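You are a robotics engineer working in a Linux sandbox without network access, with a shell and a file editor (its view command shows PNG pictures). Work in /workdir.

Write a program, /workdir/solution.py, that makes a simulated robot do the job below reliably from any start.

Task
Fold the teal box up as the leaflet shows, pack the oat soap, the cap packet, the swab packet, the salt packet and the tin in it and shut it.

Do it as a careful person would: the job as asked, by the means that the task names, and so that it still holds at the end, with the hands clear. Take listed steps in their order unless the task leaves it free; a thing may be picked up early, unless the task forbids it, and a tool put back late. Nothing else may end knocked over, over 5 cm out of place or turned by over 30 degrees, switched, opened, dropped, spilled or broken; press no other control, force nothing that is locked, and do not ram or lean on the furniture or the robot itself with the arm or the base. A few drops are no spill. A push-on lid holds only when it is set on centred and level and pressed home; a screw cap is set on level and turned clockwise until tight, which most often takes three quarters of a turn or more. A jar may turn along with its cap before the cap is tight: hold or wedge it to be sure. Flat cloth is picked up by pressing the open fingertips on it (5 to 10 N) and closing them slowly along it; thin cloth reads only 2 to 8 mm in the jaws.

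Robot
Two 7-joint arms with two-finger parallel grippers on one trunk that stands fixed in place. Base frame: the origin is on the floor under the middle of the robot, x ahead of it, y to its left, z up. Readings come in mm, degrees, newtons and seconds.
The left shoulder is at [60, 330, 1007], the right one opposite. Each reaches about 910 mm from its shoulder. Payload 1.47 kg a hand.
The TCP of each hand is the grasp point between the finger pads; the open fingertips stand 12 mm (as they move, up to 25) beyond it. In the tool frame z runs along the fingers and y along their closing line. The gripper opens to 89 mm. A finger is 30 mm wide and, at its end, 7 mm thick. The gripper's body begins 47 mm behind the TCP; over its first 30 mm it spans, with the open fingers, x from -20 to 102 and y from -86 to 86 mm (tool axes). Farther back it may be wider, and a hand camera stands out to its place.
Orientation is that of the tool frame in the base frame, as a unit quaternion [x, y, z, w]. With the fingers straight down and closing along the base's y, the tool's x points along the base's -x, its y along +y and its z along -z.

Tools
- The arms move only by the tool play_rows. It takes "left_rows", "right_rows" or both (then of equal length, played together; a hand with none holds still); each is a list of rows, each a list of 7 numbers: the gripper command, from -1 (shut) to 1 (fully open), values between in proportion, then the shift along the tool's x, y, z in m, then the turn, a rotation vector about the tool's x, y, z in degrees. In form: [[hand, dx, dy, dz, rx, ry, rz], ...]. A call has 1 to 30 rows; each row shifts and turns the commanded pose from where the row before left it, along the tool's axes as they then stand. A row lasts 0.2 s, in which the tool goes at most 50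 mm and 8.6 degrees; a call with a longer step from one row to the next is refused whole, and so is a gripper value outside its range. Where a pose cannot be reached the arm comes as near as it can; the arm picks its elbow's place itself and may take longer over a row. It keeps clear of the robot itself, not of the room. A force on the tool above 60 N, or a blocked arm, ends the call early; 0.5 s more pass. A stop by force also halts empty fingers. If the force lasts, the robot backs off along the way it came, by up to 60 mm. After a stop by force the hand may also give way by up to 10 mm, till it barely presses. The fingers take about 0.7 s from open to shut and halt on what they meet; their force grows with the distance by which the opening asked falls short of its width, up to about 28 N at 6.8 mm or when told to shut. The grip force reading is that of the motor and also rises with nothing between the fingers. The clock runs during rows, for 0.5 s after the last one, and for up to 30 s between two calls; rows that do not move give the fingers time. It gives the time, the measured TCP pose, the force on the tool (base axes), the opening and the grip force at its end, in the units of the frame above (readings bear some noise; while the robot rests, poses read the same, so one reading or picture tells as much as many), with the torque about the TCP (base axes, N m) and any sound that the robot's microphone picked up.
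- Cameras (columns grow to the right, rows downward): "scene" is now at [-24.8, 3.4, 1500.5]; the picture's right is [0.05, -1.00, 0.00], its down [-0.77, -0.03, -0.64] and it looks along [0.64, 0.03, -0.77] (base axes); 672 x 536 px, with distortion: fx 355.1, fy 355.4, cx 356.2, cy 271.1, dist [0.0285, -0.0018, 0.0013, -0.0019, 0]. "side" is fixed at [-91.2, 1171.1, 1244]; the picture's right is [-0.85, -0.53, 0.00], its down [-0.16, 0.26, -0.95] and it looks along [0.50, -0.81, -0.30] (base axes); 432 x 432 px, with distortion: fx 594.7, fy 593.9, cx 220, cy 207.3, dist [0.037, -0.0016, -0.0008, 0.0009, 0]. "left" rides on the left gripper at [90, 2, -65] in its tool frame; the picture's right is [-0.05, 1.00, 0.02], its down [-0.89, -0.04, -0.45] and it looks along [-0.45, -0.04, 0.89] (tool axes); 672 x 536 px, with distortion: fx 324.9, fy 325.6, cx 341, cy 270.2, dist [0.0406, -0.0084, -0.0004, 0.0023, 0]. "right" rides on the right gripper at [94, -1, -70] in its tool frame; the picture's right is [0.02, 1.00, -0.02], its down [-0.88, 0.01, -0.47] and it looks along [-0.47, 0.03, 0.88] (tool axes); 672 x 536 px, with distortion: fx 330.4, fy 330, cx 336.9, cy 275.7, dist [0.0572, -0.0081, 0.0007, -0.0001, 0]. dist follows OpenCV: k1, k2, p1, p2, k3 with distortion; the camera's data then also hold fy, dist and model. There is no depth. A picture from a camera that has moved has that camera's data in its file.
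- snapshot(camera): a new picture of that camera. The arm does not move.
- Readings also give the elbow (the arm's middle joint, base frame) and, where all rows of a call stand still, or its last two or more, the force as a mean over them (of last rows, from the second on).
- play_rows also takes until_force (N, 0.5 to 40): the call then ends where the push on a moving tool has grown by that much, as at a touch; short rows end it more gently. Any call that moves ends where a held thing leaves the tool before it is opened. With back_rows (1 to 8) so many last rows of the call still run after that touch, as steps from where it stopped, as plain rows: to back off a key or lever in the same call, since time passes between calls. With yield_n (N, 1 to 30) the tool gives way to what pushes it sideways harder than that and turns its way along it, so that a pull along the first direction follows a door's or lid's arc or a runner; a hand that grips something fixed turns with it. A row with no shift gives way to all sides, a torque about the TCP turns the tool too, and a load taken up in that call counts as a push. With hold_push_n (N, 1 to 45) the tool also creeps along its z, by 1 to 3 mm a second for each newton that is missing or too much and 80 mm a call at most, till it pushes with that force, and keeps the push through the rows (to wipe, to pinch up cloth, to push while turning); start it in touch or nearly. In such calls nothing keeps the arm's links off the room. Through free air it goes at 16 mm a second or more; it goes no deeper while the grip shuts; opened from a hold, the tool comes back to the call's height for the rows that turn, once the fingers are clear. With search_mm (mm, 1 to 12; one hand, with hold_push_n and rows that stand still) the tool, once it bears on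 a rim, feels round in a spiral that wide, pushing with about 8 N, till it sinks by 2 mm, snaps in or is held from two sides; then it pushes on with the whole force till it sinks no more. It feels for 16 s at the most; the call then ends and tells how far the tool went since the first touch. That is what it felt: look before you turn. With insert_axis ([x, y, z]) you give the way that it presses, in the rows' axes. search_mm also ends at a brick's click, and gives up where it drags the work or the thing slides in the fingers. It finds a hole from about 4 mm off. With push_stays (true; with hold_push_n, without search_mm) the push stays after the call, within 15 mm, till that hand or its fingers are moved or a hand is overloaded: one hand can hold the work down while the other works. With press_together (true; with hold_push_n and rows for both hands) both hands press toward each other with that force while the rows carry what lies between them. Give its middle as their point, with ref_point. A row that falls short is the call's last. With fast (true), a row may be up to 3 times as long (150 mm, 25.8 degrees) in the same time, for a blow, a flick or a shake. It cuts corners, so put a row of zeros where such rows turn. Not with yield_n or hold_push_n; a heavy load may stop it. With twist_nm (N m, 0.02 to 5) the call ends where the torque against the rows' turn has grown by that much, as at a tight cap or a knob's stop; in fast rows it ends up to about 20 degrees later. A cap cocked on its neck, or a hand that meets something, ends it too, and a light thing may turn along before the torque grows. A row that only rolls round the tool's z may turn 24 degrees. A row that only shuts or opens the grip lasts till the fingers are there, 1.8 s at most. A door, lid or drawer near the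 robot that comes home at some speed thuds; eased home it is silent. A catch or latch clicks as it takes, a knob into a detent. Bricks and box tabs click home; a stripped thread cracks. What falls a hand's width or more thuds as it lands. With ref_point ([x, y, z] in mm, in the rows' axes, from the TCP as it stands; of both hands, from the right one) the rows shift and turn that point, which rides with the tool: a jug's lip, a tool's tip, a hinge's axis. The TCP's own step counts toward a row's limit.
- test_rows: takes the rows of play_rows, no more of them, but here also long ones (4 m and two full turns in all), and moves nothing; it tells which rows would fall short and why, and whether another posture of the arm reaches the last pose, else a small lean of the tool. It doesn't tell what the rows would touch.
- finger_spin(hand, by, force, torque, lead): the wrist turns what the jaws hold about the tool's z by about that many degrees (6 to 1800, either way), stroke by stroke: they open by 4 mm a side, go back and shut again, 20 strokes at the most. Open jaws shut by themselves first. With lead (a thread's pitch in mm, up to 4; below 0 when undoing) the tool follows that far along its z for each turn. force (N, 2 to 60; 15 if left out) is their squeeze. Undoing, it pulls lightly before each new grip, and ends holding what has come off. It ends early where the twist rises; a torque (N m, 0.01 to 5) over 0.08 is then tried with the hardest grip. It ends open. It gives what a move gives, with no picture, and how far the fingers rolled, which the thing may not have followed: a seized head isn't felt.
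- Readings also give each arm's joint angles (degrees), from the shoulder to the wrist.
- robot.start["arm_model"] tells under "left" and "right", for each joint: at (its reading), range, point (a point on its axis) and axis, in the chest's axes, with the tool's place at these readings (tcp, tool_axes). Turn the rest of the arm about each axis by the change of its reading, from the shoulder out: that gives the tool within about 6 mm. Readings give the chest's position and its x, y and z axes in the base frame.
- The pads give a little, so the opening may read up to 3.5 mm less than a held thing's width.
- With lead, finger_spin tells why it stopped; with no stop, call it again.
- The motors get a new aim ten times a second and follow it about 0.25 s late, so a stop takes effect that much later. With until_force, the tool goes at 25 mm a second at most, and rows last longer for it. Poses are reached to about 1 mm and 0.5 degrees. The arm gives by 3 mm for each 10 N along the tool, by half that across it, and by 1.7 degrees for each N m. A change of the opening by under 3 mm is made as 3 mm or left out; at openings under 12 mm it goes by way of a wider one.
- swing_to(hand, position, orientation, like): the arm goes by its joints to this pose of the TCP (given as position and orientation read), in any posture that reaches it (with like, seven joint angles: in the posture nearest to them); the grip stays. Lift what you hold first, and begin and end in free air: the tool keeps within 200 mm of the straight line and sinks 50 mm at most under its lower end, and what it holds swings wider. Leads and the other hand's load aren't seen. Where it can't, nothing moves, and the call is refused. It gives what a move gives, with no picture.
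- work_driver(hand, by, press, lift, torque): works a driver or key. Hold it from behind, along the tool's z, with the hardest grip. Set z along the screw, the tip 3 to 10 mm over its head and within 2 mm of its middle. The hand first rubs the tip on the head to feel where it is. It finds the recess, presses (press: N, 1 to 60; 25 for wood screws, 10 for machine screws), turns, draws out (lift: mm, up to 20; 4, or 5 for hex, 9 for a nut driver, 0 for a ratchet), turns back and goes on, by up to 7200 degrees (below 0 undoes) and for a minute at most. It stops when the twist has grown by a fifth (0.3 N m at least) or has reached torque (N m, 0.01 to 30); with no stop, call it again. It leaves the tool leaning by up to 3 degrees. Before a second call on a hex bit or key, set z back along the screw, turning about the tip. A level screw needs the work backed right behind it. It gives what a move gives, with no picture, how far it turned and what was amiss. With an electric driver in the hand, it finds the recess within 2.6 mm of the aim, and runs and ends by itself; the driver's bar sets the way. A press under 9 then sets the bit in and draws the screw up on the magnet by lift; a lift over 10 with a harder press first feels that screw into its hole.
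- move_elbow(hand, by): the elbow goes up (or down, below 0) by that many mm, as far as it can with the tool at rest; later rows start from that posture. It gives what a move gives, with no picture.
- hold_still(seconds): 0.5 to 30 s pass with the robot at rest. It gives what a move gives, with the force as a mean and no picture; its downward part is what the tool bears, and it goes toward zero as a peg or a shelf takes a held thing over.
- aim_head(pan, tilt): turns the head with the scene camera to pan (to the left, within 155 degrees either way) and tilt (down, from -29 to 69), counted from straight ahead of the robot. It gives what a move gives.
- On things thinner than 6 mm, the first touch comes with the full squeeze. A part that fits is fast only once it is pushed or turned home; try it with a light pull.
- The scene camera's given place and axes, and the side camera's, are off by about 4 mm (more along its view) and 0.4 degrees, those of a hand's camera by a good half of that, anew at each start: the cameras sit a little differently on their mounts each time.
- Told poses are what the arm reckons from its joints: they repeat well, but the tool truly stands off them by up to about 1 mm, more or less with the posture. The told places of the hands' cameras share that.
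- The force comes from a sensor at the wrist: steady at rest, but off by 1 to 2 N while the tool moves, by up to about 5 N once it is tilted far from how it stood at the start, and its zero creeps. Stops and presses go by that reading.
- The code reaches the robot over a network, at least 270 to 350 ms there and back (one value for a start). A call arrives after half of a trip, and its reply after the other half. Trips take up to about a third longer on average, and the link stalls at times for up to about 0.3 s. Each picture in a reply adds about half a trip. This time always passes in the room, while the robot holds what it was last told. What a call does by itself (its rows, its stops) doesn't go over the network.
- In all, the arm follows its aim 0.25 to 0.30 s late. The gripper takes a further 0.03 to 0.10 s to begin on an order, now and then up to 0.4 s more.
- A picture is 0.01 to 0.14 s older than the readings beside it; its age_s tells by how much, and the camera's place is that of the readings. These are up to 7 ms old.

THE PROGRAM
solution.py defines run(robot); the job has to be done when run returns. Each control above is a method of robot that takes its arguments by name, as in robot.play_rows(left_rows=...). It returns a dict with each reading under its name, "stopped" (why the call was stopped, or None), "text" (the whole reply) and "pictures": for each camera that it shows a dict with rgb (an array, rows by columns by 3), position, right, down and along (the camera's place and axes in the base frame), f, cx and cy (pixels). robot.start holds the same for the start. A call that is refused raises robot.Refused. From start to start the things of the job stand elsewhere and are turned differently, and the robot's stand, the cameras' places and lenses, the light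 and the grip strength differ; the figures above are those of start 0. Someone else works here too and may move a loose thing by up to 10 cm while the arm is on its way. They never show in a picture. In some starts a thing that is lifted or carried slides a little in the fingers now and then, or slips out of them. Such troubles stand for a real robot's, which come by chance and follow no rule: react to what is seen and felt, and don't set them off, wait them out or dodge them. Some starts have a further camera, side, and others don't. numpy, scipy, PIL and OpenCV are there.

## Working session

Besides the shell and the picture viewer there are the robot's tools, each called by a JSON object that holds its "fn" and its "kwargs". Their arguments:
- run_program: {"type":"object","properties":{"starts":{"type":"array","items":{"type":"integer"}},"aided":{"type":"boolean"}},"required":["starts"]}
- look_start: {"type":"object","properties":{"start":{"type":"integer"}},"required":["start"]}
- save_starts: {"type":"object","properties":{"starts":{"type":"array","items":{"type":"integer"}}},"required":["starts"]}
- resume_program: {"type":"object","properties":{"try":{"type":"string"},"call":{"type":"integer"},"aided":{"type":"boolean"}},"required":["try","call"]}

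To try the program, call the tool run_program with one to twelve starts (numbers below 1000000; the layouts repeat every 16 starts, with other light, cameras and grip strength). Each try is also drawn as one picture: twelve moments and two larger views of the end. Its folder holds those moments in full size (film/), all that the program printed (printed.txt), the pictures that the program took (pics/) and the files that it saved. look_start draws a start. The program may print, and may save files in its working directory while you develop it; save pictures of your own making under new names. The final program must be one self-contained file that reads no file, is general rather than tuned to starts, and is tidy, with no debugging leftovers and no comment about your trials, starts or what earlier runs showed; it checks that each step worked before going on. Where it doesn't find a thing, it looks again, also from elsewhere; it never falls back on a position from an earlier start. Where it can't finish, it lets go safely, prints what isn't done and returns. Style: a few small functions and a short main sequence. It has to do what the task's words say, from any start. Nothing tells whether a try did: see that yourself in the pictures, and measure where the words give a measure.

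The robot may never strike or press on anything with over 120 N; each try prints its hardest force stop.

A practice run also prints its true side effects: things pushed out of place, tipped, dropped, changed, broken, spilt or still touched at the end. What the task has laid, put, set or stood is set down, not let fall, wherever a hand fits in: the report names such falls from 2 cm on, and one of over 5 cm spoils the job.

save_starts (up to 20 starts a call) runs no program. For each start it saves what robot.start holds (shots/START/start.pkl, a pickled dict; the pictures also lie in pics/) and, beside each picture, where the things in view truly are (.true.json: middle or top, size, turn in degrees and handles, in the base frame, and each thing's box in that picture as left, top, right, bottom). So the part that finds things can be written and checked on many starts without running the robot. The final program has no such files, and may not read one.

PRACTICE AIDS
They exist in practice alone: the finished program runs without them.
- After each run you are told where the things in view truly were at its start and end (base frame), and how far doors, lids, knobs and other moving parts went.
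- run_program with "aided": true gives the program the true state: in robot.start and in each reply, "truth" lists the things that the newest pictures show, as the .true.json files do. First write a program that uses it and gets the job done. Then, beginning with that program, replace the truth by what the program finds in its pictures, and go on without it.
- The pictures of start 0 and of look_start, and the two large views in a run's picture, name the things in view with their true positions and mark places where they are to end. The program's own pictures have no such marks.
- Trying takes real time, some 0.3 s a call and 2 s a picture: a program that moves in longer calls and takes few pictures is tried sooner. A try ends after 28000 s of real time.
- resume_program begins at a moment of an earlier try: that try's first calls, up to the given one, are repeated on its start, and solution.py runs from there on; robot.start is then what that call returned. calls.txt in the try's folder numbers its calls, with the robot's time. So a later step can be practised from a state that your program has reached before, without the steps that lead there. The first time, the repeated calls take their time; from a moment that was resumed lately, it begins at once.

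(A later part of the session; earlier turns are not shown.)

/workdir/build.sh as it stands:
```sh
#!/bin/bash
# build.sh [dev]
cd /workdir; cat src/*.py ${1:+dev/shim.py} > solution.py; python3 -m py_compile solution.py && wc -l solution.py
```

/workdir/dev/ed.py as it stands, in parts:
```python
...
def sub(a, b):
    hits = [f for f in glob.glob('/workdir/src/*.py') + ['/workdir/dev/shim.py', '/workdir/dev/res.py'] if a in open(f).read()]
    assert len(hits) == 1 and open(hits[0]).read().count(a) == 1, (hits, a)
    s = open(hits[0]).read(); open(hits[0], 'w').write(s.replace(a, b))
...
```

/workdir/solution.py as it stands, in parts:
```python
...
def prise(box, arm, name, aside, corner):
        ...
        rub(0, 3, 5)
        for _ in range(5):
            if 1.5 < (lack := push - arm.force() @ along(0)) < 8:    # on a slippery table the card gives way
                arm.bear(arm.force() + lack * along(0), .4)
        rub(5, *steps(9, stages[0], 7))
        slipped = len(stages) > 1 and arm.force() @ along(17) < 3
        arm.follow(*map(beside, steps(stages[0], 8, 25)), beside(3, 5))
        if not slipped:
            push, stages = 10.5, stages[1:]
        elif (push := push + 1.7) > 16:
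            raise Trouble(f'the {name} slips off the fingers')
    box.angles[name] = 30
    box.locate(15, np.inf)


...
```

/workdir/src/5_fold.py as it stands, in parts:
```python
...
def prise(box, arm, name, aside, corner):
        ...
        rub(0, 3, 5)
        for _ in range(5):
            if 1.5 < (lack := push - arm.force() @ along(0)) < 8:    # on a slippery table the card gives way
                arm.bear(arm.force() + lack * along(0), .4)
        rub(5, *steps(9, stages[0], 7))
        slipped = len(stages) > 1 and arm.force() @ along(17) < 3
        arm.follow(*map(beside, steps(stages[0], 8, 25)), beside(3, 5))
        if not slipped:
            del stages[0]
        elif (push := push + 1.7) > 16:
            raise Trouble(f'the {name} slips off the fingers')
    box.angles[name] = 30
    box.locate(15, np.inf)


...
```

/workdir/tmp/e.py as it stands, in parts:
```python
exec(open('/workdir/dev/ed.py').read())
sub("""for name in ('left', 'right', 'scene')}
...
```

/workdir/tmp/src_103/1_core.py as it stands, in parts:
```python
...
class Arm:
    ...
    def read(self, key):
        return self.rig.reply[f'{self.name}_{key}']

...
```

```bash
cd /workdir && python3 - <<'E'
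exec(open('/workdir/dev/ed.py').read())
sub("""            push, stages = 10.5, stages[1:]
""","""            del stages[0]
""")
E
grep -n "del stages" src/5_fold.py; head -20 119_start446/log.txt; cat dev/res.py
```

```text
90:            del stages[0]
# res.py RUN CALL codefile : solution.py = src + shim + stub that goes on from that call
import sys,pickle,glob,subprocess,numpy as np
run,call,code=sys.argv[1],int(sys.argv[2]),open(sys.argv[3]).read()
exec(open('/workdir/dev/off.py').read()); run=sys.argv[1]
R=rec(run); E,GA=R[0]['E'],R[0]['GA']
ok=[r for r in R if r['box']]
r=([r for r in ok if r['n']>call] or ok[-1:])[0]
b=([x for x in ok if x['n']<=call] or [r])[-1]
def lit(x):
    if isinstance(x,np.ndarray): return f'np.array({x.tolist()})'
    if isinstance(x,dict): return '{'+', '.join(f'{k!r}: {lit(v)}' for k,v in x.items())+'}'
    if isinstance(x,(tuple,list)): return '('+''.join(lit(v)+', ' for v in x)+')'
    return repr(x.item() if isinstance(x,np.generic) else x)
subprocess.run(['/workdir/build.sh','dev'])
s=r.get('site')
open('/workdir/solution.py','a').write(f'''
def run(robot):
    G['spy'] = robot = Spy(robot); robot.n = {call}; G['rig'] = rig = Rig(robot)
    for k, v in {lit(E)}.items(): rig.camera_errors[k][:len(v)] = v
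    for k, v in {lit(GA)}.items(): rig.colour_gains[k][:] = v
    G['box'] = box = Box(rig, {f"Site(Frame(*{lit(s[0])}), {lit(s[1])}, Frame(*{lit(s[2])}), Frame(*{lit(s[3])}), {lit(s[4])})" if s else None}, Frame(*{lit(r['box'][0])})); box.angles.update({lit(b['box'][1])})
    def go_on(first, last=None):
        P = plan(box); N = [f.__name__ + ' ' + n for f, n in P]
        for step, name in P[N.index(first):last and N.index(last) + 1]: persist(robot, partial(step, box, name), partial(resume, box, name))
    for arm in rig.arms:
        if arm.gap < 15: arm.gap = 0
        if np.linalg.norm(arm.force()) > 3: arm.tcp = arm.tcp - arm.give(arm.force())
    try:
'''+''.join('        '+l+'\n' for l in code.strip().split('\n'))+'''    except Exception: note(traceback.format_exc()[-700:], tstr())
    finish()
''')head: cannot open '119_start446/log.txt' for reading: No such file or directory
```

```bash
cd /workdir; head -14 runs/119_start446/log.txt | cut -c1-220; ls -d runs/115*; head -6 runs/115*/log.txt | cut -c1-200
```

```text
[1 t1] ===== survey
[26 t57] survey Frame(origin=array([ 543. , -125.1,  739.5]), yaw=2.260853623514633, flip=1) (array([ 0.9,  0.3, -0.5]), 0.7, 0) Frame(origin=array([305. , -34.8, 738.7]), yaw=-6.5, flip=1)
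[26 t57] ===== clear_away oat soap
[30 t74] found oat soap 0.88 [ 1.9 -0.9 -9.3] [-136.7 -291.6   -0.8] -47
[34 t86] grip oat soap est 63.1 asked 57.9 gap 62.8 N 15.3 ('s', 7.1)
[45 t103] found oat soap 0.92 [ 1.1 -0.1 -9.3] [-155.6 -316.1   -0.8] -47
[45 t103] ===== clear_away cap packet
[49 t110] found cap packet 0.95 [-0.2  0.6 -8.3] [ -12.7 -292.    -0.8] -92
[53 t122] grip cap packet est 50.1 asked 45.9 gap 48.8 N 9.8 ('s', 4.1)
[64 t142] found cap packet 0.94 [ 0.6  0.4 -8.3] [ -59.6 -409.5   -0.8] -92
[64 t142] ===== clear_away swab packet
[70 t153] found swab packet 0.97 [ 0.4  1.1 -9.3] [274.1 316.7  -0.8] 1
[70 t153] ===== clear_away salt packet
[74 t160] found salt packet 0.94 [-0.2 -0.5 -9.3] [-116.7  397.5   -0.8] -92
runs/115_start5016
[131 t265] locate 0.0 284 [5.8 1. ] 1.9 err [ 1.4  0.3 -0.2] 0.0 0
[131 t265] nS=33
[132 t265] END nS=33
```

```bash
cd /workdir && grep -n "=====\|sprang" runs/119_start446/log.txt | cut -c1-120 | head -20; cat tmp/c.py
```

```text
1:[1 t1] ===== survey
3:[26 t57] ===== clear_away oat soap
7:[45 t103] ===== clear_away cap packet
11:[64 t142] ===== clear_away swab packet
13:[70 t153] ===== clear_away salt packet
17:[89 t192] ===== clear_away tin
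21:[110 t246] ===== look_over box
23:[117 t258] ===== fold_up near side
27:[160 t345] PRINT A step went wrong: the near side sprang back too far. |  ['fold_up', 'check']
35:[221 t455] ===== draw_near near side
38:[247 t505] ===== fold_up far side
42:[282 t582] ===== fold_in near front ear
45:[292 t613] ===== fold_in far front ear
48:[301 t635] ===== fold_in near back ear
52:[320 t680] ===== fold_in far back ear
55:[329 t703] ===== square_up far side
57:[337 t718] ===== square_up near side
59:[345 t733] ===== wedge_up inner wall
63:[381 t803] ===== crease wall top
65:[394 t833] ===== roll_over inner wall
def true_frame():
    t = T['teal box']; c = vec(*t['centre']) + vec(*1.2 * ray(t['yaw'] + 90), 0)
    box.frame = box.frame._replace(origin=vec(*c[:2], box.frame.origin[2]), yaw=nearest(t['yaw'], box.frame.yaw, 180))
def st(tag):
    note(tag, *[x for a in (box.front, box.rear) for x in (box.frame.local(a.where()), 'F', a.force() @ box.frame.axes, 'g', a.read('finger_gap'))], tstr(), terr(box.frame))
OFF=3
true_frame(); box.frame = box.frame.moved((0, OFF, 0))
box.angles.update({'wall top': 52, 'inner wall': 25}); box.check(box.front, 'front wall', 50, 15)
roll_over(box, 'inner wall')
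```

```bash
cd /workdir && echo "go_on('fold_up near side','fold_up far side')" > tmp/c.py && python3 dev/res.py 119_start446 117 tmp/c.py; head -3 runs/115_start5016/calls.txt | cut -c1-200; cat runs/114*/log.txt | cut -c1-200 | head
```

```text
1524 solution.py
1 1.2 s hold_still
2 4.4 s swing_to
3 5.7 s hold_still
[112 t232] 7 lean 3.3 0:-0.0 z-1.6 5.8/2.0 | 5:5.2 z-1.6 6.6/-0.5 | 8:8.1 z-1.6 5.7/-0.9 | 10:0.1 z9.2 -0.0/0.6 | pin [ 3.3 -1.4 28.6]
[114 t234] rest 0.1 (array([ 5. ,  0.9, -0.2]), 1.0, 0)
[131 t255] 8.5 lean 3.3 0:0.0 z-1.6 8.4/4.9 | 5:6.1 z-1.8 8.5/-0.2 | 8:8.8 z-1.7 7.4/-1.0 | 10:10.0 z-1.6 7.9/-1.4 | 12:0.0 z12.7 0.1/0.5 | pin [ 4.2 -0.5 28.4]
[133 t257] rest 0.0 (array([ 6.2,  1.6, -0.2]), 1.0, 0)
[153 t281] 10 lean 4.2 0:-0.0 z-1.7 8.6/3.8 | 5:4.9 z-1.4 9.6/-0.2 | 8:8.3 z-1.6 8.6/-0.9 | 10:10.0 z-1.6 9.2/-1.5 | 12:11.2 z-1.5 10.1/-1.8 | 13:11.5 z-1.5 10.1/-1.8 | 14:12.0 z-1.5 8.6/-1.9 | pin [ 
[155 t284] rest 0.1 (array([ 6.2,  1.6, -0.2]), 1.0, 0)
[177 t310] 12 lean 4.6 0:-0.0 z-1.9 7.9/4.2 | 5:5.9 z-1.8 11.3/-0.5 | 8:8.9 z-1.6 11.1/-1.0 | 10:10.7 z-1.6 11.3/-1.4 | 12:12.1 z-1.5 11.6/-1.8 | 13:13.2 z-1.6 10.8/-1.8 | 14:13.2 z-1.5 10.8/-2.1 | pi
[179 t313] rest 0.1 (array([ 8.1,  1.1, -0.2]), 2.0, 0)
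[180 t313] END 
```

{"fn": "resume_program", "kwargs": {"try": "119_start446", "call": 117, "aided": true}}

```text
start 446: the program ran to its end; ended at 468 s after 108 calls; force stops 0; side effects: guest box is still touched; guest box left side is still touched; picture: runs/120_start446/film.png
truly, at the start (base frame, mm): teal box middle [544.0, -126.0, 739.0], turned 3.0 degrees; oat soap middle [416.0, -421.0, 748.0], turned 135.0 degrees; teal box inside top [544.0, -125.0, 740.0], turned 3.0 degrees; cap packet middle [542.0, -418.0, 747.0], turned 0.0 degrees; swab packet middle [804.0, 201.0, 748.0], turned -177.0 degrees; salt packet middle [411.0, 268.0, 748.0], turned 91.0 degrees; tin middle [647.0, -289.0, 749.0], turned -101.0 degrees; teal box left lid wing middle [432.0, 97.0, 739.0], turned to 0.0 degrees (shut 90.0, open 0.0); teal box lid middle [534.0, 98.0, 739.0], turned to 0.0 degrees (shut 90.0, open 0.0); teal box left front ear middle [439.0, -245.0, 739.0], turned to -0.0 degrees (shut 90.0, open 0.0); teal box left back ear middle [429.0, -18.0, 739.0], turned to 0.0 degrees (shut 90.0, open 0.0); teal box lid flap middle [529.0, 204.0, 739.0], turned to 0.0 degrees (shut 90.0, open 0.0); teal box back wall middle [539.0, -12.0, 739.0], turned to -0.0 degrees (shut 90.0, open 0.0); teal box wall top middle [551.0, -270.0, 739.0], turned to 0.0 degrees (shut 90.0, open 0.0); teal box inner wall middle [552.0, -299.0, 739.0], turned to 0.0 degrees (shut 90.0, open 0.0); teal box front wall middle [549.0, -240.0, 739.0], turned to -0.0 degrees (shut 90.0, open 0.0)
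truly, at the end (base frame, mm): teal box middle [402.0, -121.0, 739.0], turned -6.0 degrees; oat soap middle [399.0, -447.0, 748.0], turned 135.0 degrees; teal box inside top [402.0, -120.0, 740.0], turned -6.0 degrees; cap packet middle [499.0, -537.0, 747.0], turned 0.0 degrees; swab packet middle [804.0, 201.0, 748.0], turned -177.0 degrees; salt packet middle [421.0, 359.0, 748.0], turned 90.0 degrees; tin middle [374.0, -584.0, 748.0], turned -101.0 degrees; teal box left side middle [317.0, -112.0, 766.0], turned to 85.4 degrees (shut 90.0, open 0.0); teal box left back ear middle [322.0, 1.0, 765.0], turned to -13.0 degrees (shut 90.0, open 0.0); teal box back wall middle [414.0, -8.0, 739.0], turned to 0.0 degrees (shut 90.0, open 0.0); teal box right side middle [487.0, -130.0, 766.0], turned to 87.4 degrees (shut 90.0, open 0.0); teal box right back ear middle [504.0, -18.0, 766.0], turned to -12.2 degrees (shut 90.0, open 0.0); teal box left front ear middle [299.0, -224.0, 765.0], turned to -13.0 degrees (shut 90.0, open 0.0); teal box lid middle [426.0, 102.0, 739.0], turned to -0.0 degrees (shut 90.0, open 0.0); teal box left lid wing middle [325.0, 117.0, 739.0], turned to 0.0 degrees (shut 90.0, open 0.0); teal box front wall middle [390.0, -235.0, 739.0], turned to -0.0 degrees (shut 90.0, open 0.0)
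truly, parts that move: teal box left lid wing turns from 90 (shut) to 0 (open) degrees: 0 at the start, 0 to 0 on the way, 0 at the end; teal box lid turns from 90 (shut) to 0 (open) degrees: 0 at the start, 0 to 0.1 on the way, -0 at the end; teal box left front ear turns from 90 (shut) to 0 (open) degrees: -0 at the start, -29.4 to -0 on the way, -13 at the end; teal box left back ear turns from 90 (shut) to 0 (open) degrees: 0 at the start, -29.3 to 0 on the way, -13 at the end; teal box lid flap turns from 90 (shut) to 0 (open) degrees: 0 at the start, 0 to 0 on the way, 0 at the end; teal box back wall turns from 90 (shut) to 0 (open) degrees: -0 at the start, -0.1 to -0 on the way, 0 at the end; teal box wall top turns from 90 (shut) to 0 (open) degrees: 0 at the start, 0 to 0 on the way, 0 at the end; teal box inner wall turns from 90 (shut) to 0 (open) degrees: 0 at the start, 0 to 0 on the way, 0 at the end
```

```bash
cd /workdir && cut -c1-220 runs/120_start446/log.txt; grep -n "" runs/120_start446/detail.txt | sed -n 1,70p | cut -c1-170
```

```text
[118 t260] ===== fold_up near side
[126 t275] locate 0.0 476 [ 1.7 -0.6] -0.1 err [-1.7  0.1 -0.5] 0.5 0
[156 t327] locate 0.0 265 [-1.9 -0. ] -0.4 err [ 2.2  1.1 -0.5] 0.9 0
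[163 t346] measure near side 108.0 | nS=88 nFE=-13 nBE=-13
[163 t346] ===== draw_near near side
[173 t361] locate 0.07 646 [1.9 1.1] 0.6 err [ 0.3 -0.1 -0.5] 0.4 0
[189 t393] locate 0.0 625 [-0.9 -0.2] 0.2 err [-0.  -0.1 -0.5] 0.3 0
[189 t393] ===== fold_up far side
[197 t411] locate 0.0 403 [ 0.6 -0.7] 0.1 err [ 0.3  0.7 -0.5] 0.1 0
[217 t448] locate 0.03 377 [-2.   0.6] -0.0 err [ 0.3 -0.1 -0.5] 0.2 0
[224 t467] measure far side 88.5 | fS=87 fFE=-12 fBE=-12 nS=85 nFE=-13 nBE=-13
[225 t467] END fS=87 fFE=-12 fBE=-12 nS=85 nFE=-13 nBE=-13
1:[118 t260] ===== fold_up near side
2:119 t261 stand_by/settle R [ 0.2 -255.7 239.9] F[-0.1 -0.1 -0.2] g88 q[-10, 4, 5, 106, 0, 70, -8]  (array([-0. , -0.5, -0.5]), 0.3, 0)
3:121 t267 pin/visit L [52.6 41. 87.7] F[ 0.2 -0. 0.2] g0 q[24, 36, 10, 93, 29, 39, 102]  (array([-0. , -0.5, -0.5]), 0.3, 0)
4:122 t271 visit/feel_to L [51.8 39.7 15.3] F[0.2 0.2 0.4] g0 q[23, 44, 11, 93, 31, 32, 98]  (array([-0. , -0.5, -0.5]), 0.3, 0)
5:123 t273 press/bear L [49.4 42.4 7.4] F[ 0.9 -1. 17.5] g0 q[22, 44, 12, 95, 33, 28, 95]  (array([-0. , -0.5, -0.5]), 0.3, 0)
6:124 t275 press/bear L [49.3 42.5 7.4] F[-0.6 -0.2 29.6] g0 q[22, 44, 13, 96, 33, 28, 94]  (array([-0. , -0.5, -0.5]), 0.3, 0)
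7:[126 t275] locate 0.0 476 [ 1.7 -0.6] -0.1 err [-1.7  0.1 -0.5] 0.5 0
8:127 t280 prise/visit R [-161.1 50.2 81.1] F[-0.2 -0.4 -0.1] g0 q[10, 1, 27, 137, 2, 44, 32]  (array([-1.7,  0.1, -0.5]), 0.5, 0)
9:128 t284 visit/feel_to R [-160.8 50.3 5.6] F[ 0.1 -0.1 0.1] g0 q[15, 13, 21, 139, -5, 31, 38]  (array([-1.7,  0.1, -0.5]), 0.5, 0)
10:129 t286 prise/catch_edge R [-160.9 50.6 0.5] F[-0. -0.3 0.2] g0 q[15, 14, 21, 140, -6, 30, 38]  (array([-1.7,  0.1, -0.5]), 0.5, 0)
11:130 t287 prise/catch_edge R [-161.7 50.7 -0.7] F[-0.2 -1.1 4. ] g0 q[15, 14, 21, 140, -6, 30, 38]  (array([-1.7,  0.1, -0.5]), 0.5, 0)
12:131 t288 catch_edge/bear R [-156.1 49.3 -0.6] F[-0.9 0. 2.8] g0 q[15, 14, 21, 139, -6, 30, 38]  (array([-1.7,  0.1, -0.5]), 0.5, 0)
13:132 t289 catch_edge/bear R [-154.9 48.6 -0.6] F[-5.8 0.4 3.7] g0 q[15, 15, 21, 138, -6, 31, 37]  (array([-1.7,  0.1, -0.5]), 0.5, 0)
14:133 t290 catch_edge/bear R [-154.8 48.6 -0.5] F[-7.7 0.3 4.4] g0 q[15, 15, 21, 138, -6, 32, 37]  (array([-1.7,  0.1, -0.5]), 0.5, 0)
15:134 t293 prise/rub R [-154.4 48.7 4.2] F[-9.9 1.3 0. ] g0 q[14, 14, 21, 137, -5, 33, 36] nS=5 (array([-0.7,  0. , -0.5]), 0.5, 0)
16:135 t295 prise/rub R [-144.8 49.5 17.2] F[-0.3 -0.3 0.1] g0 q[14, 13, 21, 137, -5, 34, 36]  (array([-0.7,  0. , -0.5]), 0.5, 0)
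17:136 t297 fold_up/prise R [-160.7 51. 4.7] F[0. 0.2 0.1] g0 q[15, 13, 21, 139, -5, 31, 38]  (array([-0.7,  0. , -0.5]), 0.5, 0)
18:137 t298 prise/catch_edge R [-160.9 50.9 0.1] F[-0.2 -0.3 -0.1] g0 q[15, 14, 21, 139, -6, 30, 38]  (array([-0.7,  0. , -0.5]), 0.5, 0)
19:138 t299 prise/catch_edge R [-160.6 51.5 -1. ] F[-1.1 0.2 4.3] g0 q[15, 14, 21, 140, -6, 30, 38]  (array([-0.7,  0. , -0.5]), 0.5, 0)
20:139 t300 catch_edge/bear R [-156.2 49.7 -0.7] F[-0.5 -0.2 2.7] g0 q[15, 14, 20, 139, -6, 30, 38]  (array([-0.7,  0. , -0.5]), 0.5, 0)
21:140 t302 catch_edge/bear R [-154.3 49.5 -0.8] F[-5.1 0.2 3. ] g0 q[15, 15, 20, 138, -6, 31, 37]  (array([-0.7,  0. , -0.5]), 0.5, 0)
22:141 t303 catch_edge/bear R [-154.3 49.6 -0.7] F[-9.9 -0.2 5.4] g0 q[15, 15, 20, 138, -6, 32, 37]  (array([-0.7,  0. , -0.5]), 0.5, 0)
23:142 t305 prise/rub R [-153.8 49.4 4.2] F[-10.3 1.4 0.1] g0 q[14, 14, 21, 137, -5, 33, 36] nS=5 (array([-0.7,  0. , -0.5]), 0.5, 0)
24:143 t306 prise/bear R [-153.6 49.3 4.3] F[-12. 1.3 0.7] g0 q[14, 14, 21, 137, -5, 33, 36] nS=5 (array([-0.7,  0. , -0.5]), 0.5, 0)
25:144 t309 prise/rub R [-151.4 49.6 14.4] F[-10.4 -0.2 0.6] g0 q[14, 13, 21, 137, -4, 35, 36] nS=16 (array([-0.7,  0. , -0.5]), 0.5, 0)
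26:145 t311 fold_up/prise R [-159.7 50.8 5.1] F[-0.4 -0.2 0.2] g0 q[15, 13, 21, 139, -5, 31, 38]  (array([-0.7,  1. , -0.5]), 0.5, 0)
27:146 t312 prise/catch_edge R [-160.2 50.9 -0.4] F[-0.2 -0.2 0.1] g0 q[15, 14, 21, 139, -6, 30, 38]  (array([-0.7,  1. , -0.5]), 0.5, 0)
28:147 t313 prise/catch_edge R [-160. 51.3 -0.8] F[-0.7 -0.6 3. ] g0 q[15, 14, 21, 139, -6, 30, 38]  (array([-0.7,  1. , -0.5]), 0.5, 0)
29:148 t314 catch_edge/bear R [-155.4 50. -0.6] F[-1. 0.3 2.5] g0 q[15, 14, 20, 139, -6, 31, 38]  (array([-0.7,  1. , -0.5]), 0.5, 0)
30:149 t316 catch_edge/bear R [-153.7 49.3 -0.7] F[-4.3 0.3 4.6] g0 q[15, 15, 20, 138, -6, 31, 37]  (array([-0.7,  1. , -0.5]), 0.5, 0)
31:150 t317 catch_edge/bear R [-153.7 49.3 -0.5] F[-9.3 0. 5.3] g0 q[15, 15, 20, 138, -6, 32, 37]  (array([-0.7,  1. , -0.5]), 0.5, 0)
32:151 t319 prise/rub R [-153. 49.2 4.8] F[-10.1 1.3 0.3] g0 q[15, 14, 21, 137, -5, 33, 36] nS=6 (array([ 0.3,  1. , -0.5]), 0.5, 0)
33:152 t320 prise/bear R [-152.8 49.2 4.8] F[-12. 1.2 0.5] g0 q[14, 14, 21, 137, -5, 33, 36] nS=6 (array([ 0.3,  1. , -0.5]), 0.5, 0)
34:153 t324 prise/rub R [-119.4 49.9 48.2] F[-3.2 0. 2.7] g0 q[13, 12, 20, 131, -3, 41, 33] nS=69 (array([ 0.3,  1. , -0.5]), 0.5, 0)
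35:154 t327 fold_up/prise R [-159.5 51.2 5.1] F[-0.4 -0.1 0. ] g0 q[15, 13, 21, 139, -5, 31, 38] nS=33 (array([ 0.3,  1. , -0.5]), 0.5, 0)
36:[156 t327] locate 0.0 265 [-1.9 -0. ] -0.4 err [ 2.2  1.1 -0.5] 0.9 0
37:157 t335 fold_up/push_over R [-63.1 -19. 20.8] F[-4.9 -1.4 7.5] g0 q[8, 18, 15, 127, -5, 38, 25] nS=150 nFE=-26 nBE=-26 (array([ 2.2,  1.1, -0.5]), 0.9, 0)
38:158 t340 fold_up/push_over R [-62.8 -19. 20.3] F[-3.8 -1.1 5.7] g0 q[8, 18, 15, 127, -6, 38, 25] nS=151 nFE=-29 nBE=-29 (array([ 2.2,  1.1, -0.5]), 0.9, 0)
39:159 t343 fold_up/push_over R [-118.6 -18.5 37.1] F[-0.1 -0.2 0.1] g0 q[8, 8, 17, 138, -1, 37, 24] nS=88 nFE=-13 nBE=-13 (array([ 2.2,  1.1, -0.5]), 0.9, 0)
40:160 t344 lift/rise R [-119. -18.8 109.8] F[ 0.4 -0. 0. ] g0 q[8, -2, 18, 135, 3, 50, 22] nS=88 nFE=-13 nBE=-13 (array([ 2.2,  1.1, -0.5]), 0.9, 0)
41:162 t346 lift/rise R [-118.1 -18.5 170.3] F[-0.4 0. -0.1] g0 q[8, -7, 17, 130, 4, 60, 21] nS=88 nBE=-13 (array([ 2.2,  1.1, -0.5]), 0.9, 0)
42:[163 t346] measure near side 108.0 | nS=88 nFE=-13 nBE=-13
43:[163 t346] ===== draw_near near side
44:164 t349 overlook/stand_by R [ 0.3 -140.8 238.6] F[-0.4 0.3 -0.2] g0 q[-1, 6, 8, 103, 0, 74, 6] nS=88 nBE=-13 (array([ 2.2,  1.1, -0.5]), 0.9, 0)
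45:165 t351 stand_by/settle R [ -0.2 -139.8 240.4] F[-0.1 0.5 -0.1] g0 q[0, 3, 8, 107, -1, 70, 6] nS=88 nBE=-13 (array([ 2.2,  1.1, -0.5]), 0.9, 0)
46:167 t355 lift/rise L [ 50.8 44.1 129.9] F[ 0.2 -0.1 0.2] g0 q[24, 32, 8, 92, 28, 43, 105] nS=88 nBE=-13 (array([ 2.2,  1.1, -0.5]), 0.9, 0)
47:168 t357 overlook/stand_by L [ -0.2 289.2 240.1] F[ 0.4 -0.3 0.4] g0 q[7, 0, 0, 116, 32, 63, 85] nS=88 nFE=-13 (array([ 2.2,  1.1, -0.5]), 0.9, 0)
48:169 t359 stand_by/settle L [ 0.6 289.5 240.7] F[-0.3 0.2 0.7] g0 q[12, 5, 7, 105, 0, 70, 22] nS=88 nFE=-13 (array([ 2.2,  1.1, -0.5]), 0.9, 0)
49:[173 t361] locate 0.07 646 [1.9 1.1] 0.6 err [ 0.3 -0.1 -0.5] 0.4 0
50:174 t365 stand_by/settle L [ 0.1 405.7 240.2] F[-0.1 0.3 0.2] g0 q[7, -1, -1, 112, 0, 69, 99] nS=88 nFE=-13 (array([ 0.3, -0.1, -0.5]), 0.4, 0)
51:176 t370 draw_near/visit R [-85.3 30.4 79.6] F[0. 0. 0.] g36 q[10, 9, 20, 128, -4, 43, -60] nS=88 nFE=-13 nBE=-13 (array([ 0.3, -0.1, -0.5]), 0.4, 0)
52:177 t373 visit/feel_to R [-84.6 30.7 30.3] F[ 0.1 -0. 0. ] g36 q[11, 16, 19, 130, -8, 36, -57] nS=88 nFE=-13 nBE=-13 (array([ 0.3, -0.1, -0.5]), 0.4, 0)
53:178 t375 persist/draw_near R [-84.9 30.6 30. ] F[-0.3 -0.1 0.1] g2 q[11, 16, 19, 130, -8, 35, -57] nS=90 nFE=-13 nBE=-13 (array([-0.7, -0. , -0.5]), 0.4, 0)
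54:179 t379 persist/draw_near R [-220.3 53.5 30.5] F[-0.1 -0.2 0. ] g2 q[18, -1, 26, 151, 1, 29, -41] nS=90 nFE=-13 nBE=-13 (array([-142.2,   10.5,    0.5]), -8.6, 0)
55:180 t381 persist/draw_near R [-220.4 53.3 30.4] F[ 0.1 -0.1 0.3] g36 q[18, -1, 26, 151, 1, 29, -41] nS=88 nFE=-13 nBE=-13 (array([-142.2,   10.5,   -0.5]), -8.6, 0)
56:181 t383 lift/rise R [-85. 29.6 130.1] F[ 0.3 -0.1 0.1] g36 q[20, -17, 24, 146, 9, 50, -47] nS=88 nFE=-13 nBE=-13 (array([-0.9, -0.4, -0.5]), 0.5, 0)
57:182 t385 overlook/stand_by R [ 0.3 -140.8 239.7] F[0.2 0.1 0. ] g36 q[10, -28, 2, 137, 1, 70, -73] nS=88 nFE=-13 (array([-0.9, -0.4, -0.5]), 0.5, 0)
58:183 t388 stand_by/settle R [ 0.6 -140. 239.6] F[ 0. -0.1 0.2] g36 q[11, -28, 1, 137, 0, 70, 18] nS=88 nFE=-13 (array([-0.9, -0.4, -0.5]), 0.5, 0)
59:185 t392 stand_by/settle L [ 0. 290.1 240.8] F[-0.4 0.6 0.4] g0 q[22, -13, 1, 124, 0, 68, 17] nS=88 nFE=-13 (array([-0.9, -0.4, -0.5]), 0.5, 0)
60:[189 t393] locate 0.0 625 [-0.9 -0.2] 0.2 err [-0.  -0.1 -0.5] 0.3 0
61:[189 t393] ===== fold_up far side
62:190 t399 stand_by/settle R [ 0.5 -254.6 240.1] F[0.1 0. 0.1] g36 q[-6, -31, -2, 140, -1, 72, -126] nFE=-13 nBE=-13 (array([-0. , -0.1, -0.5]), 0.3, 0)
63:192 t404 pin/visit L [-52.6 40.9 87.7] F[0.2 0.3 0.7] g0 q[31, 7, 18, 136, 48, 25, 91] nS=88 nFE=-13 nBE=-13 (array([-0. , -0.1, -0.5]), 0.3, 0)
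64:193 t408 visit/feel_to L [-52.7 40.9 16.1] F[0.6 0.4 1. ] g0 q[29, 19, 22, 134, 59, 16, 77] nS=88 nFE=-13 nBE=-13 (array([-0. , -0.1, -0.5]), 0.3, 0)
65:194 t410 press/bear L [-55.1 43.3 7.5] F[-0.7 -0.9 14.8] g0 q[28, 20, 24, 135, 63, 14, 72] nS=87 nFE=-13 nBE=-13 (array([-0. , -0.1, -0.5]), 0.3, 0)
66:195 t411 press/bear L [-55.2 43.3 7.4] F[ 0.2 -0.1 31.8] g0 q[28, 20, 24, 135, 64, 13, 71] nS=86 nFE=-13 nBE=-13 (array([ 1. , -0. , -0.5]), 0.3, 0)
67:[197 t411] locate 0.0 403 [ 0.6 -0.7] 0.1 err [ 0.3  0.7 -0.5] 0.1 0
68:198 t416 prise/visit R [158.5 50. 79.5] F[-0.1 -0.5 0.2] g0 q[14, 24, 13, 107, -10, 47, -141] nS=86 nFE=-13 nBE=-13 (array([ 0.3,  0.7, -0.5]), 0.1, 0)
69:199 t420 visit/feel_to R [158.4 49.4 3.4] F[ 0. -0.1 0.2] g0 q[15, 32, 12, 109, -13, 38, -139] nS=86 nFE=-13 nBE=-13 (array([-0.6,  0.6, -0.5]), 0.1, 0)
70:200 t421 prise/catch_edge R [159.4 49.7 -0.7] F[-0.2 -0.4 0.9] g0 q[15, 33, 12, 109, -14, 37, -138] nS=86 nFE=-13 nBE=-13 (array([-0.6,  0.6, -0.5]), 0.1, 0)
```

```bash
cd /workdir && ./build.sh && python3 dev/lint.py; cat src/1_core.py
```

```text
1449 solution.py
undefined set() unused {'mirrored', 'run'}
long []
"""Fold the teal box, pack the five things in it and shut it.

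Lengths are in mm, angles in degrees and forces in newtons. The box frame has its
origin in the middle of the box's floor, x pointing away from the robot and y towards
the lid. One hand pins the card while the other folds it: the "front" hand works at the
front wall's end of the blank, the "rear" hand at the lid's end.
"""
import re
from collections import namedtuple
from contextlib import suppress
from functools import cache, partial
from itertools import product

import cv2
import numpy as np
from scipy.ndimage import maximum_filter1d
from scipy.optimize import least_squares, linear_sum_assignment
from scipy.spatial import KDTree
from scipy.spatial.transform import Rotation as Rot

TRIES = 7


class Trouble(Exception):
    """A step did not work out."""


def vec(*values):
    return np.array(values, float)


def ray(angle):
    return vec(np.cos(np.radians(angle)), np.sin(np.radians(angle)))


def bearing(v):
    return float(np.degrees(np.arctan2(v[1], v[0])))


def nearest(angle, to, period=360):
    return to + (angle - to + period / 2) % period - period / 2


def spin(axis, angle):
    return Rot.from_rotvec(np.multiply(axis, angle), degrees=True)


def steps(start, end, size):
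    return np.linspace(start, end, 2 + int(abs(end - start) / size))


def blend(keys, count):
    """Rows of numbers that lead through the keys in so many steps each."""
    return [row for a, b in zip(keys, keys[1:]) for row in np.linspace(a, b, count + 1)[1:]]


# ---------------------------------------------------------------- arms

UP = vec(0, 0, 1)
TIP = vec(0, 0, 24.3)       # middle of the shut fingers' end, in the tool frame
TOE = vec(15, 0, 24.3)      # its edge on the camera's side
HEEL = vec(-15, 0, 24.3)    # its other edge
LENS = vec(92, 0, -67)
LENS_TILT = 27
CAMERA_ERROR = vec(2.5, 2.5, 2.5, .25, .25, .25, .007, .15, .15)    # its usual size; see View
CLEAR_HEIGHT = 1000         # above everything but the leaflet
FAST, SLOW = 45, 11         # mm a row, in free air and near things

# The tool, turned by `turn`, has its point `at` on `point`; it gets there at `pace`.
Pose = namedtuple('Pose', 'point turn at gap pace', defaults=(TIP, 0, SLOW))


def tool(heading, lean=0, towards=0):
    """Fingers down, the camera on the side `heading`, the wrist leaning `towards`."""
    return spin(vec(*ray(towards + 90), 0), lean) * spin(UP, heading) * spin((1, 0, 0), 180)


def lean_and_heading(turn):
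    shaft = -turn.apply(UP)
    lean = vec(*ray(bearing(shaft) + 90), 0) * np.degrees(np.arccos(np.clip(shaft[2], -1, 1)))
    return lean, bearing((spin(lean, -1) * turn).apply((1, 0, 0)))


def finger_length(gap):
    return float(np.interp(gap, (0, 11, 22, 44, 67, 89), (24.3, 25.1, 24.9, 23.3, 19.2, 12)))


class Arm:
    """One arm, with the pose that it was last told to take."""

    def __init__(self, rig, name):
        self.rig, self.name = rig, name
        self.side = 1 if name == 'left' else -1
        self.shoulder = vec(60, 330 * self.side, 1007)
        self.gap = self.read('finger_gap')
        self.sync()

    def read(self, key):
        return self.rig.reply[f'{self.name}_{key}']

    def force(self):
        return vec(*self.read('force'))

    def where(self, at=TIP):
        return self.read('position') + Rot.from_quat(self.read('orientation')).apply(at)

    def sync(self):
        self.tcp, self.turn = vec(*self.read('position')), Rot.from_quat(self.read('orientation'))

    def stretch(self, tcp, turn):
        """Distance from the shoulder to the wrist's bending joint."""
        offset = turn.inv().apply(tcp - self.shoulder) - 247 * UP
        return np.hypot(np.hypot(*offset[:2]) - 76, offset[2])

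    def can_turn_to(self, pose):
        roll = lean_and_heading(pose.turn)[1] - bearing(pose.point - self.shoulder)
        return abs(nearest(roll + 10 * self.side, 0)) < 160

    def resolve(self, pose):
        """TCP and turn for a pose, leaning towards the shoulder where the reach needs it."""
        axis = vec(*ray(bearing(pose.point - self.shoulder) - 90), 0)
        for lean in np.arange(0, 45, .5):
            turn = spin(axis, lean) * pose.turn
            tcp = pose.point - turn.apply(pose.at)
            if self.stretch(tcp, turn) < 637:
                break
        return tcp, turn

    def route(self, poses):
        """The poses, filled in to one (tcp, turn, gap) a row."""
        forearm = self.where(-247 * UP) - self.read('elbow')
        tcp, (lean, heading) = self.tcp, lean_and_heading(self.turn)
        heading = nearest(heading, bearing(forearm) + self.side * self.read('joint angles')[6])
        route = []
        for pose in poses:
            goal, turn = self.resolve(pose)
            to_lean, to_heading = lean_and_heading(turn)
            to_heading = nearest(to_heading, heading)
            if abs(to_heading - heading) > 40:    # go round the way that the wrist allows
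                to_heading = nearest(to_heading, bearing(goal - self.shoulder) - 10 * self.side)
            swing = np.hypot(np.linalg.norm(to_lean - lean), to_heading - heading)
            count = int(max(np.linalg.norm(goal - tcp) / pose.pace, swing / 7.2)) + 1
            for f in np.arange(1, count + 1) / count:
                turn = spin(lean + f * (to_lean - lean), 1) * tool(heading + f * (to_heading - heading))
                route.append((tcp + f * (goal - tcp), turn, pose.gap))
            tcp, lean, heading = goal, to_lean, to_heading
        return route

    def row(self, tcp, turn, gap):
        shift = self.turn.inv().apply(tcp - self.tcp) / 1000
        roll = (self.turn.inv() * turn).as_rotvec(degrees=True)
        self.tcp, self.turn, self.gap = tcp, turn, gap
        return [float(v) for v in (np.clip(gap / 44.4 - 1, -1, 1), *shift, *roll)]

    def moved(self, shift=0, **changes):
        """The present pose, shifted."""
        return Pose(self.tcp + shift, self.turn, 0 * UP, self.gap)._replace(**changes)

    def follow(self, *poses, **options):
        return self.rig.follow({self: poses}, **options)

    def feel_to(self, *poses):
        """Go through poses gently; nothing ought to be in the way."""
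        if self.follow(*poses, until_force=5):
            raise Trouble('the fingers met something on their way')

    def give(self, force):
        """How far the arm yields to a force on the tool."""
        out = self.tcp - self.shoulder
        span, axes = np.hypot(*out[:2]), spin(UP, bearing(out))
        compliance = vec((550, 0, .48 * span), (0, 1.65 * span, 0), (.48 * span, 0, 1.13 * span))
        return axes.apply(compliance @ axes.inv().apply(force) / 1000)

    def eased(self, share=1):
        """The pose in which the push on the tool is gone, or more than that."""
        return self.moved(self.give(share * self.force()), pace=6)

    def bear(self, force, dwell=0):
        """Shift the aim by as much as brings the force on the tool to this one."""
        self.follow(self.moved(-self.give(force - self.force()), pace=3.5), dwell=dwell)

    def press(self, newtons):
        """Bear down on what is under the fingers."""
        drift = self.force() * (1, 1, 0)
        for _ in range(6):
            self.bear(newtons * UP + drift)
            if self.force()[2] > .8 * newtons:
                return
        raise Trouble('the fingers found nothing to press on')

    def rise(self, height):
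        """Ease off whatever the fingers press on, then go straight up to a height."""
        rise = height - self.where()[2]
        if rise > 20:
            eased = self.give(1.2 * self.force()) * (np.linalg.norm(self.force()) > 5)
            self.follow(*[self.moved(eased + up * UP, pace=pace) for up, pace in ((0, 6), (10, SLOW), (rise, FAST))])

    def settle(self, pose):
        """Go to a pose in free air by the joints, with the elbow up."""
        tcp, turn = self.resolve(pose)
        out = bearing(tcp - self.shoulder)
        roll = nearest(lean_and_heading(turn)[1] - out, -10 * self.side)
        self.rig.reply = self.rig.robot.swing_to(
            hand=self.name, position=tcp.tolist(), orientation=turn.as_quat().tolist(),
            like=[-self.side * out, 0, 0, 115, 0, 65, self.side * roll])
        self.rig.wait()
        self.sync()

    def park(self):
        rest = Pose(vec(330, 560 * self.side, 1050), tool(0))
        if np.linalg.norm(self.where() - rest.point) > 5:
            self.settle(rest)

    def withdraw(self):
        """Let go of the card and take the hand aside."""
        if self.where()[2] < CLEAR_HEIGHT - 100:
            self.follow(self.eased())
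            self.follow(self.moved(gap=max(self.gap, 16)), dwell=.6)
        self.rise(CLEAR_HEIGHT)
        self.park()


class Rig:
    """The robot, with its latest readings."""

    def __init__(self, robot):
        self.robot = robot
        self.wait()
        self.arms = self.left, self.right = Arm(self, 'left'), Arm(self, 'right')
        self.clicks = 0
        self.camera_errors = {name: 0 * CAMERA_ERROR for name in ('left', 'right', 'scene')}
        self.colour_gains = {name: np.ones(3) for name in self.camera_errors}

    def wait(self, seconds=.5):
        self.reply = self.robot.hold_still(seconds=seconds)

    def follow(self, plans, dwell=0, heed_slips=True, **options):
        """Lead arms through their poses together. Tells whether a wanted touch ended it."""
        routes = {arm: arm.route(poses) for arm, poses in plans.items()}
        ahead = range(max(map(len, routes.values())) + int(dwell * 5))
        while ahead:
            rows = {f'{arm.name}_rows': [arm.row(*route[min(i, len(route) - 1)]) for i in ahead[:30]]
                    for arm, route in routes.items()}
            self.reply = self.robot.play_rows(**rows, **options)
            self.clicks += self.reply['text'].count('click')
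            stop, played = self.reply['stopped'], 30
            if stop or 'out of reach' in self.reply['text']:
                short = max(np.linalg.norm(arm.tcp - arm.read('position')) for arm in routes)
                for arm in self.arms if stop else routes:
                    arm.sync()
                if stop and 'until_force' in options:
                    return True
                if not heed_slips and (slip := re.search(r'row (\d+).*left the tool', stop or '')):
                    played = max(1, int(slip[1]))
                elif stop or short > 8:
                    raise Trouble(stop or 'a pose is out of reach')
            ahead = ahead[played:]
        return False

    def withdraw(self):
        lower, higher = sorted(self.arms, key=lambda arm: arm.tcp[2])
        with suppress(Trouble, self.robot.Refused):    # the other arm may be in its way
            higher.withdraw()
        lower.withdraw()
        higher.withdraw()

    def look(self, camera):
        picture = self.robot.snapshot(camera=camera)['pictures'][camera]
        return View(picture, self.camera_errors[camera], self.colour_gains[camera])
```

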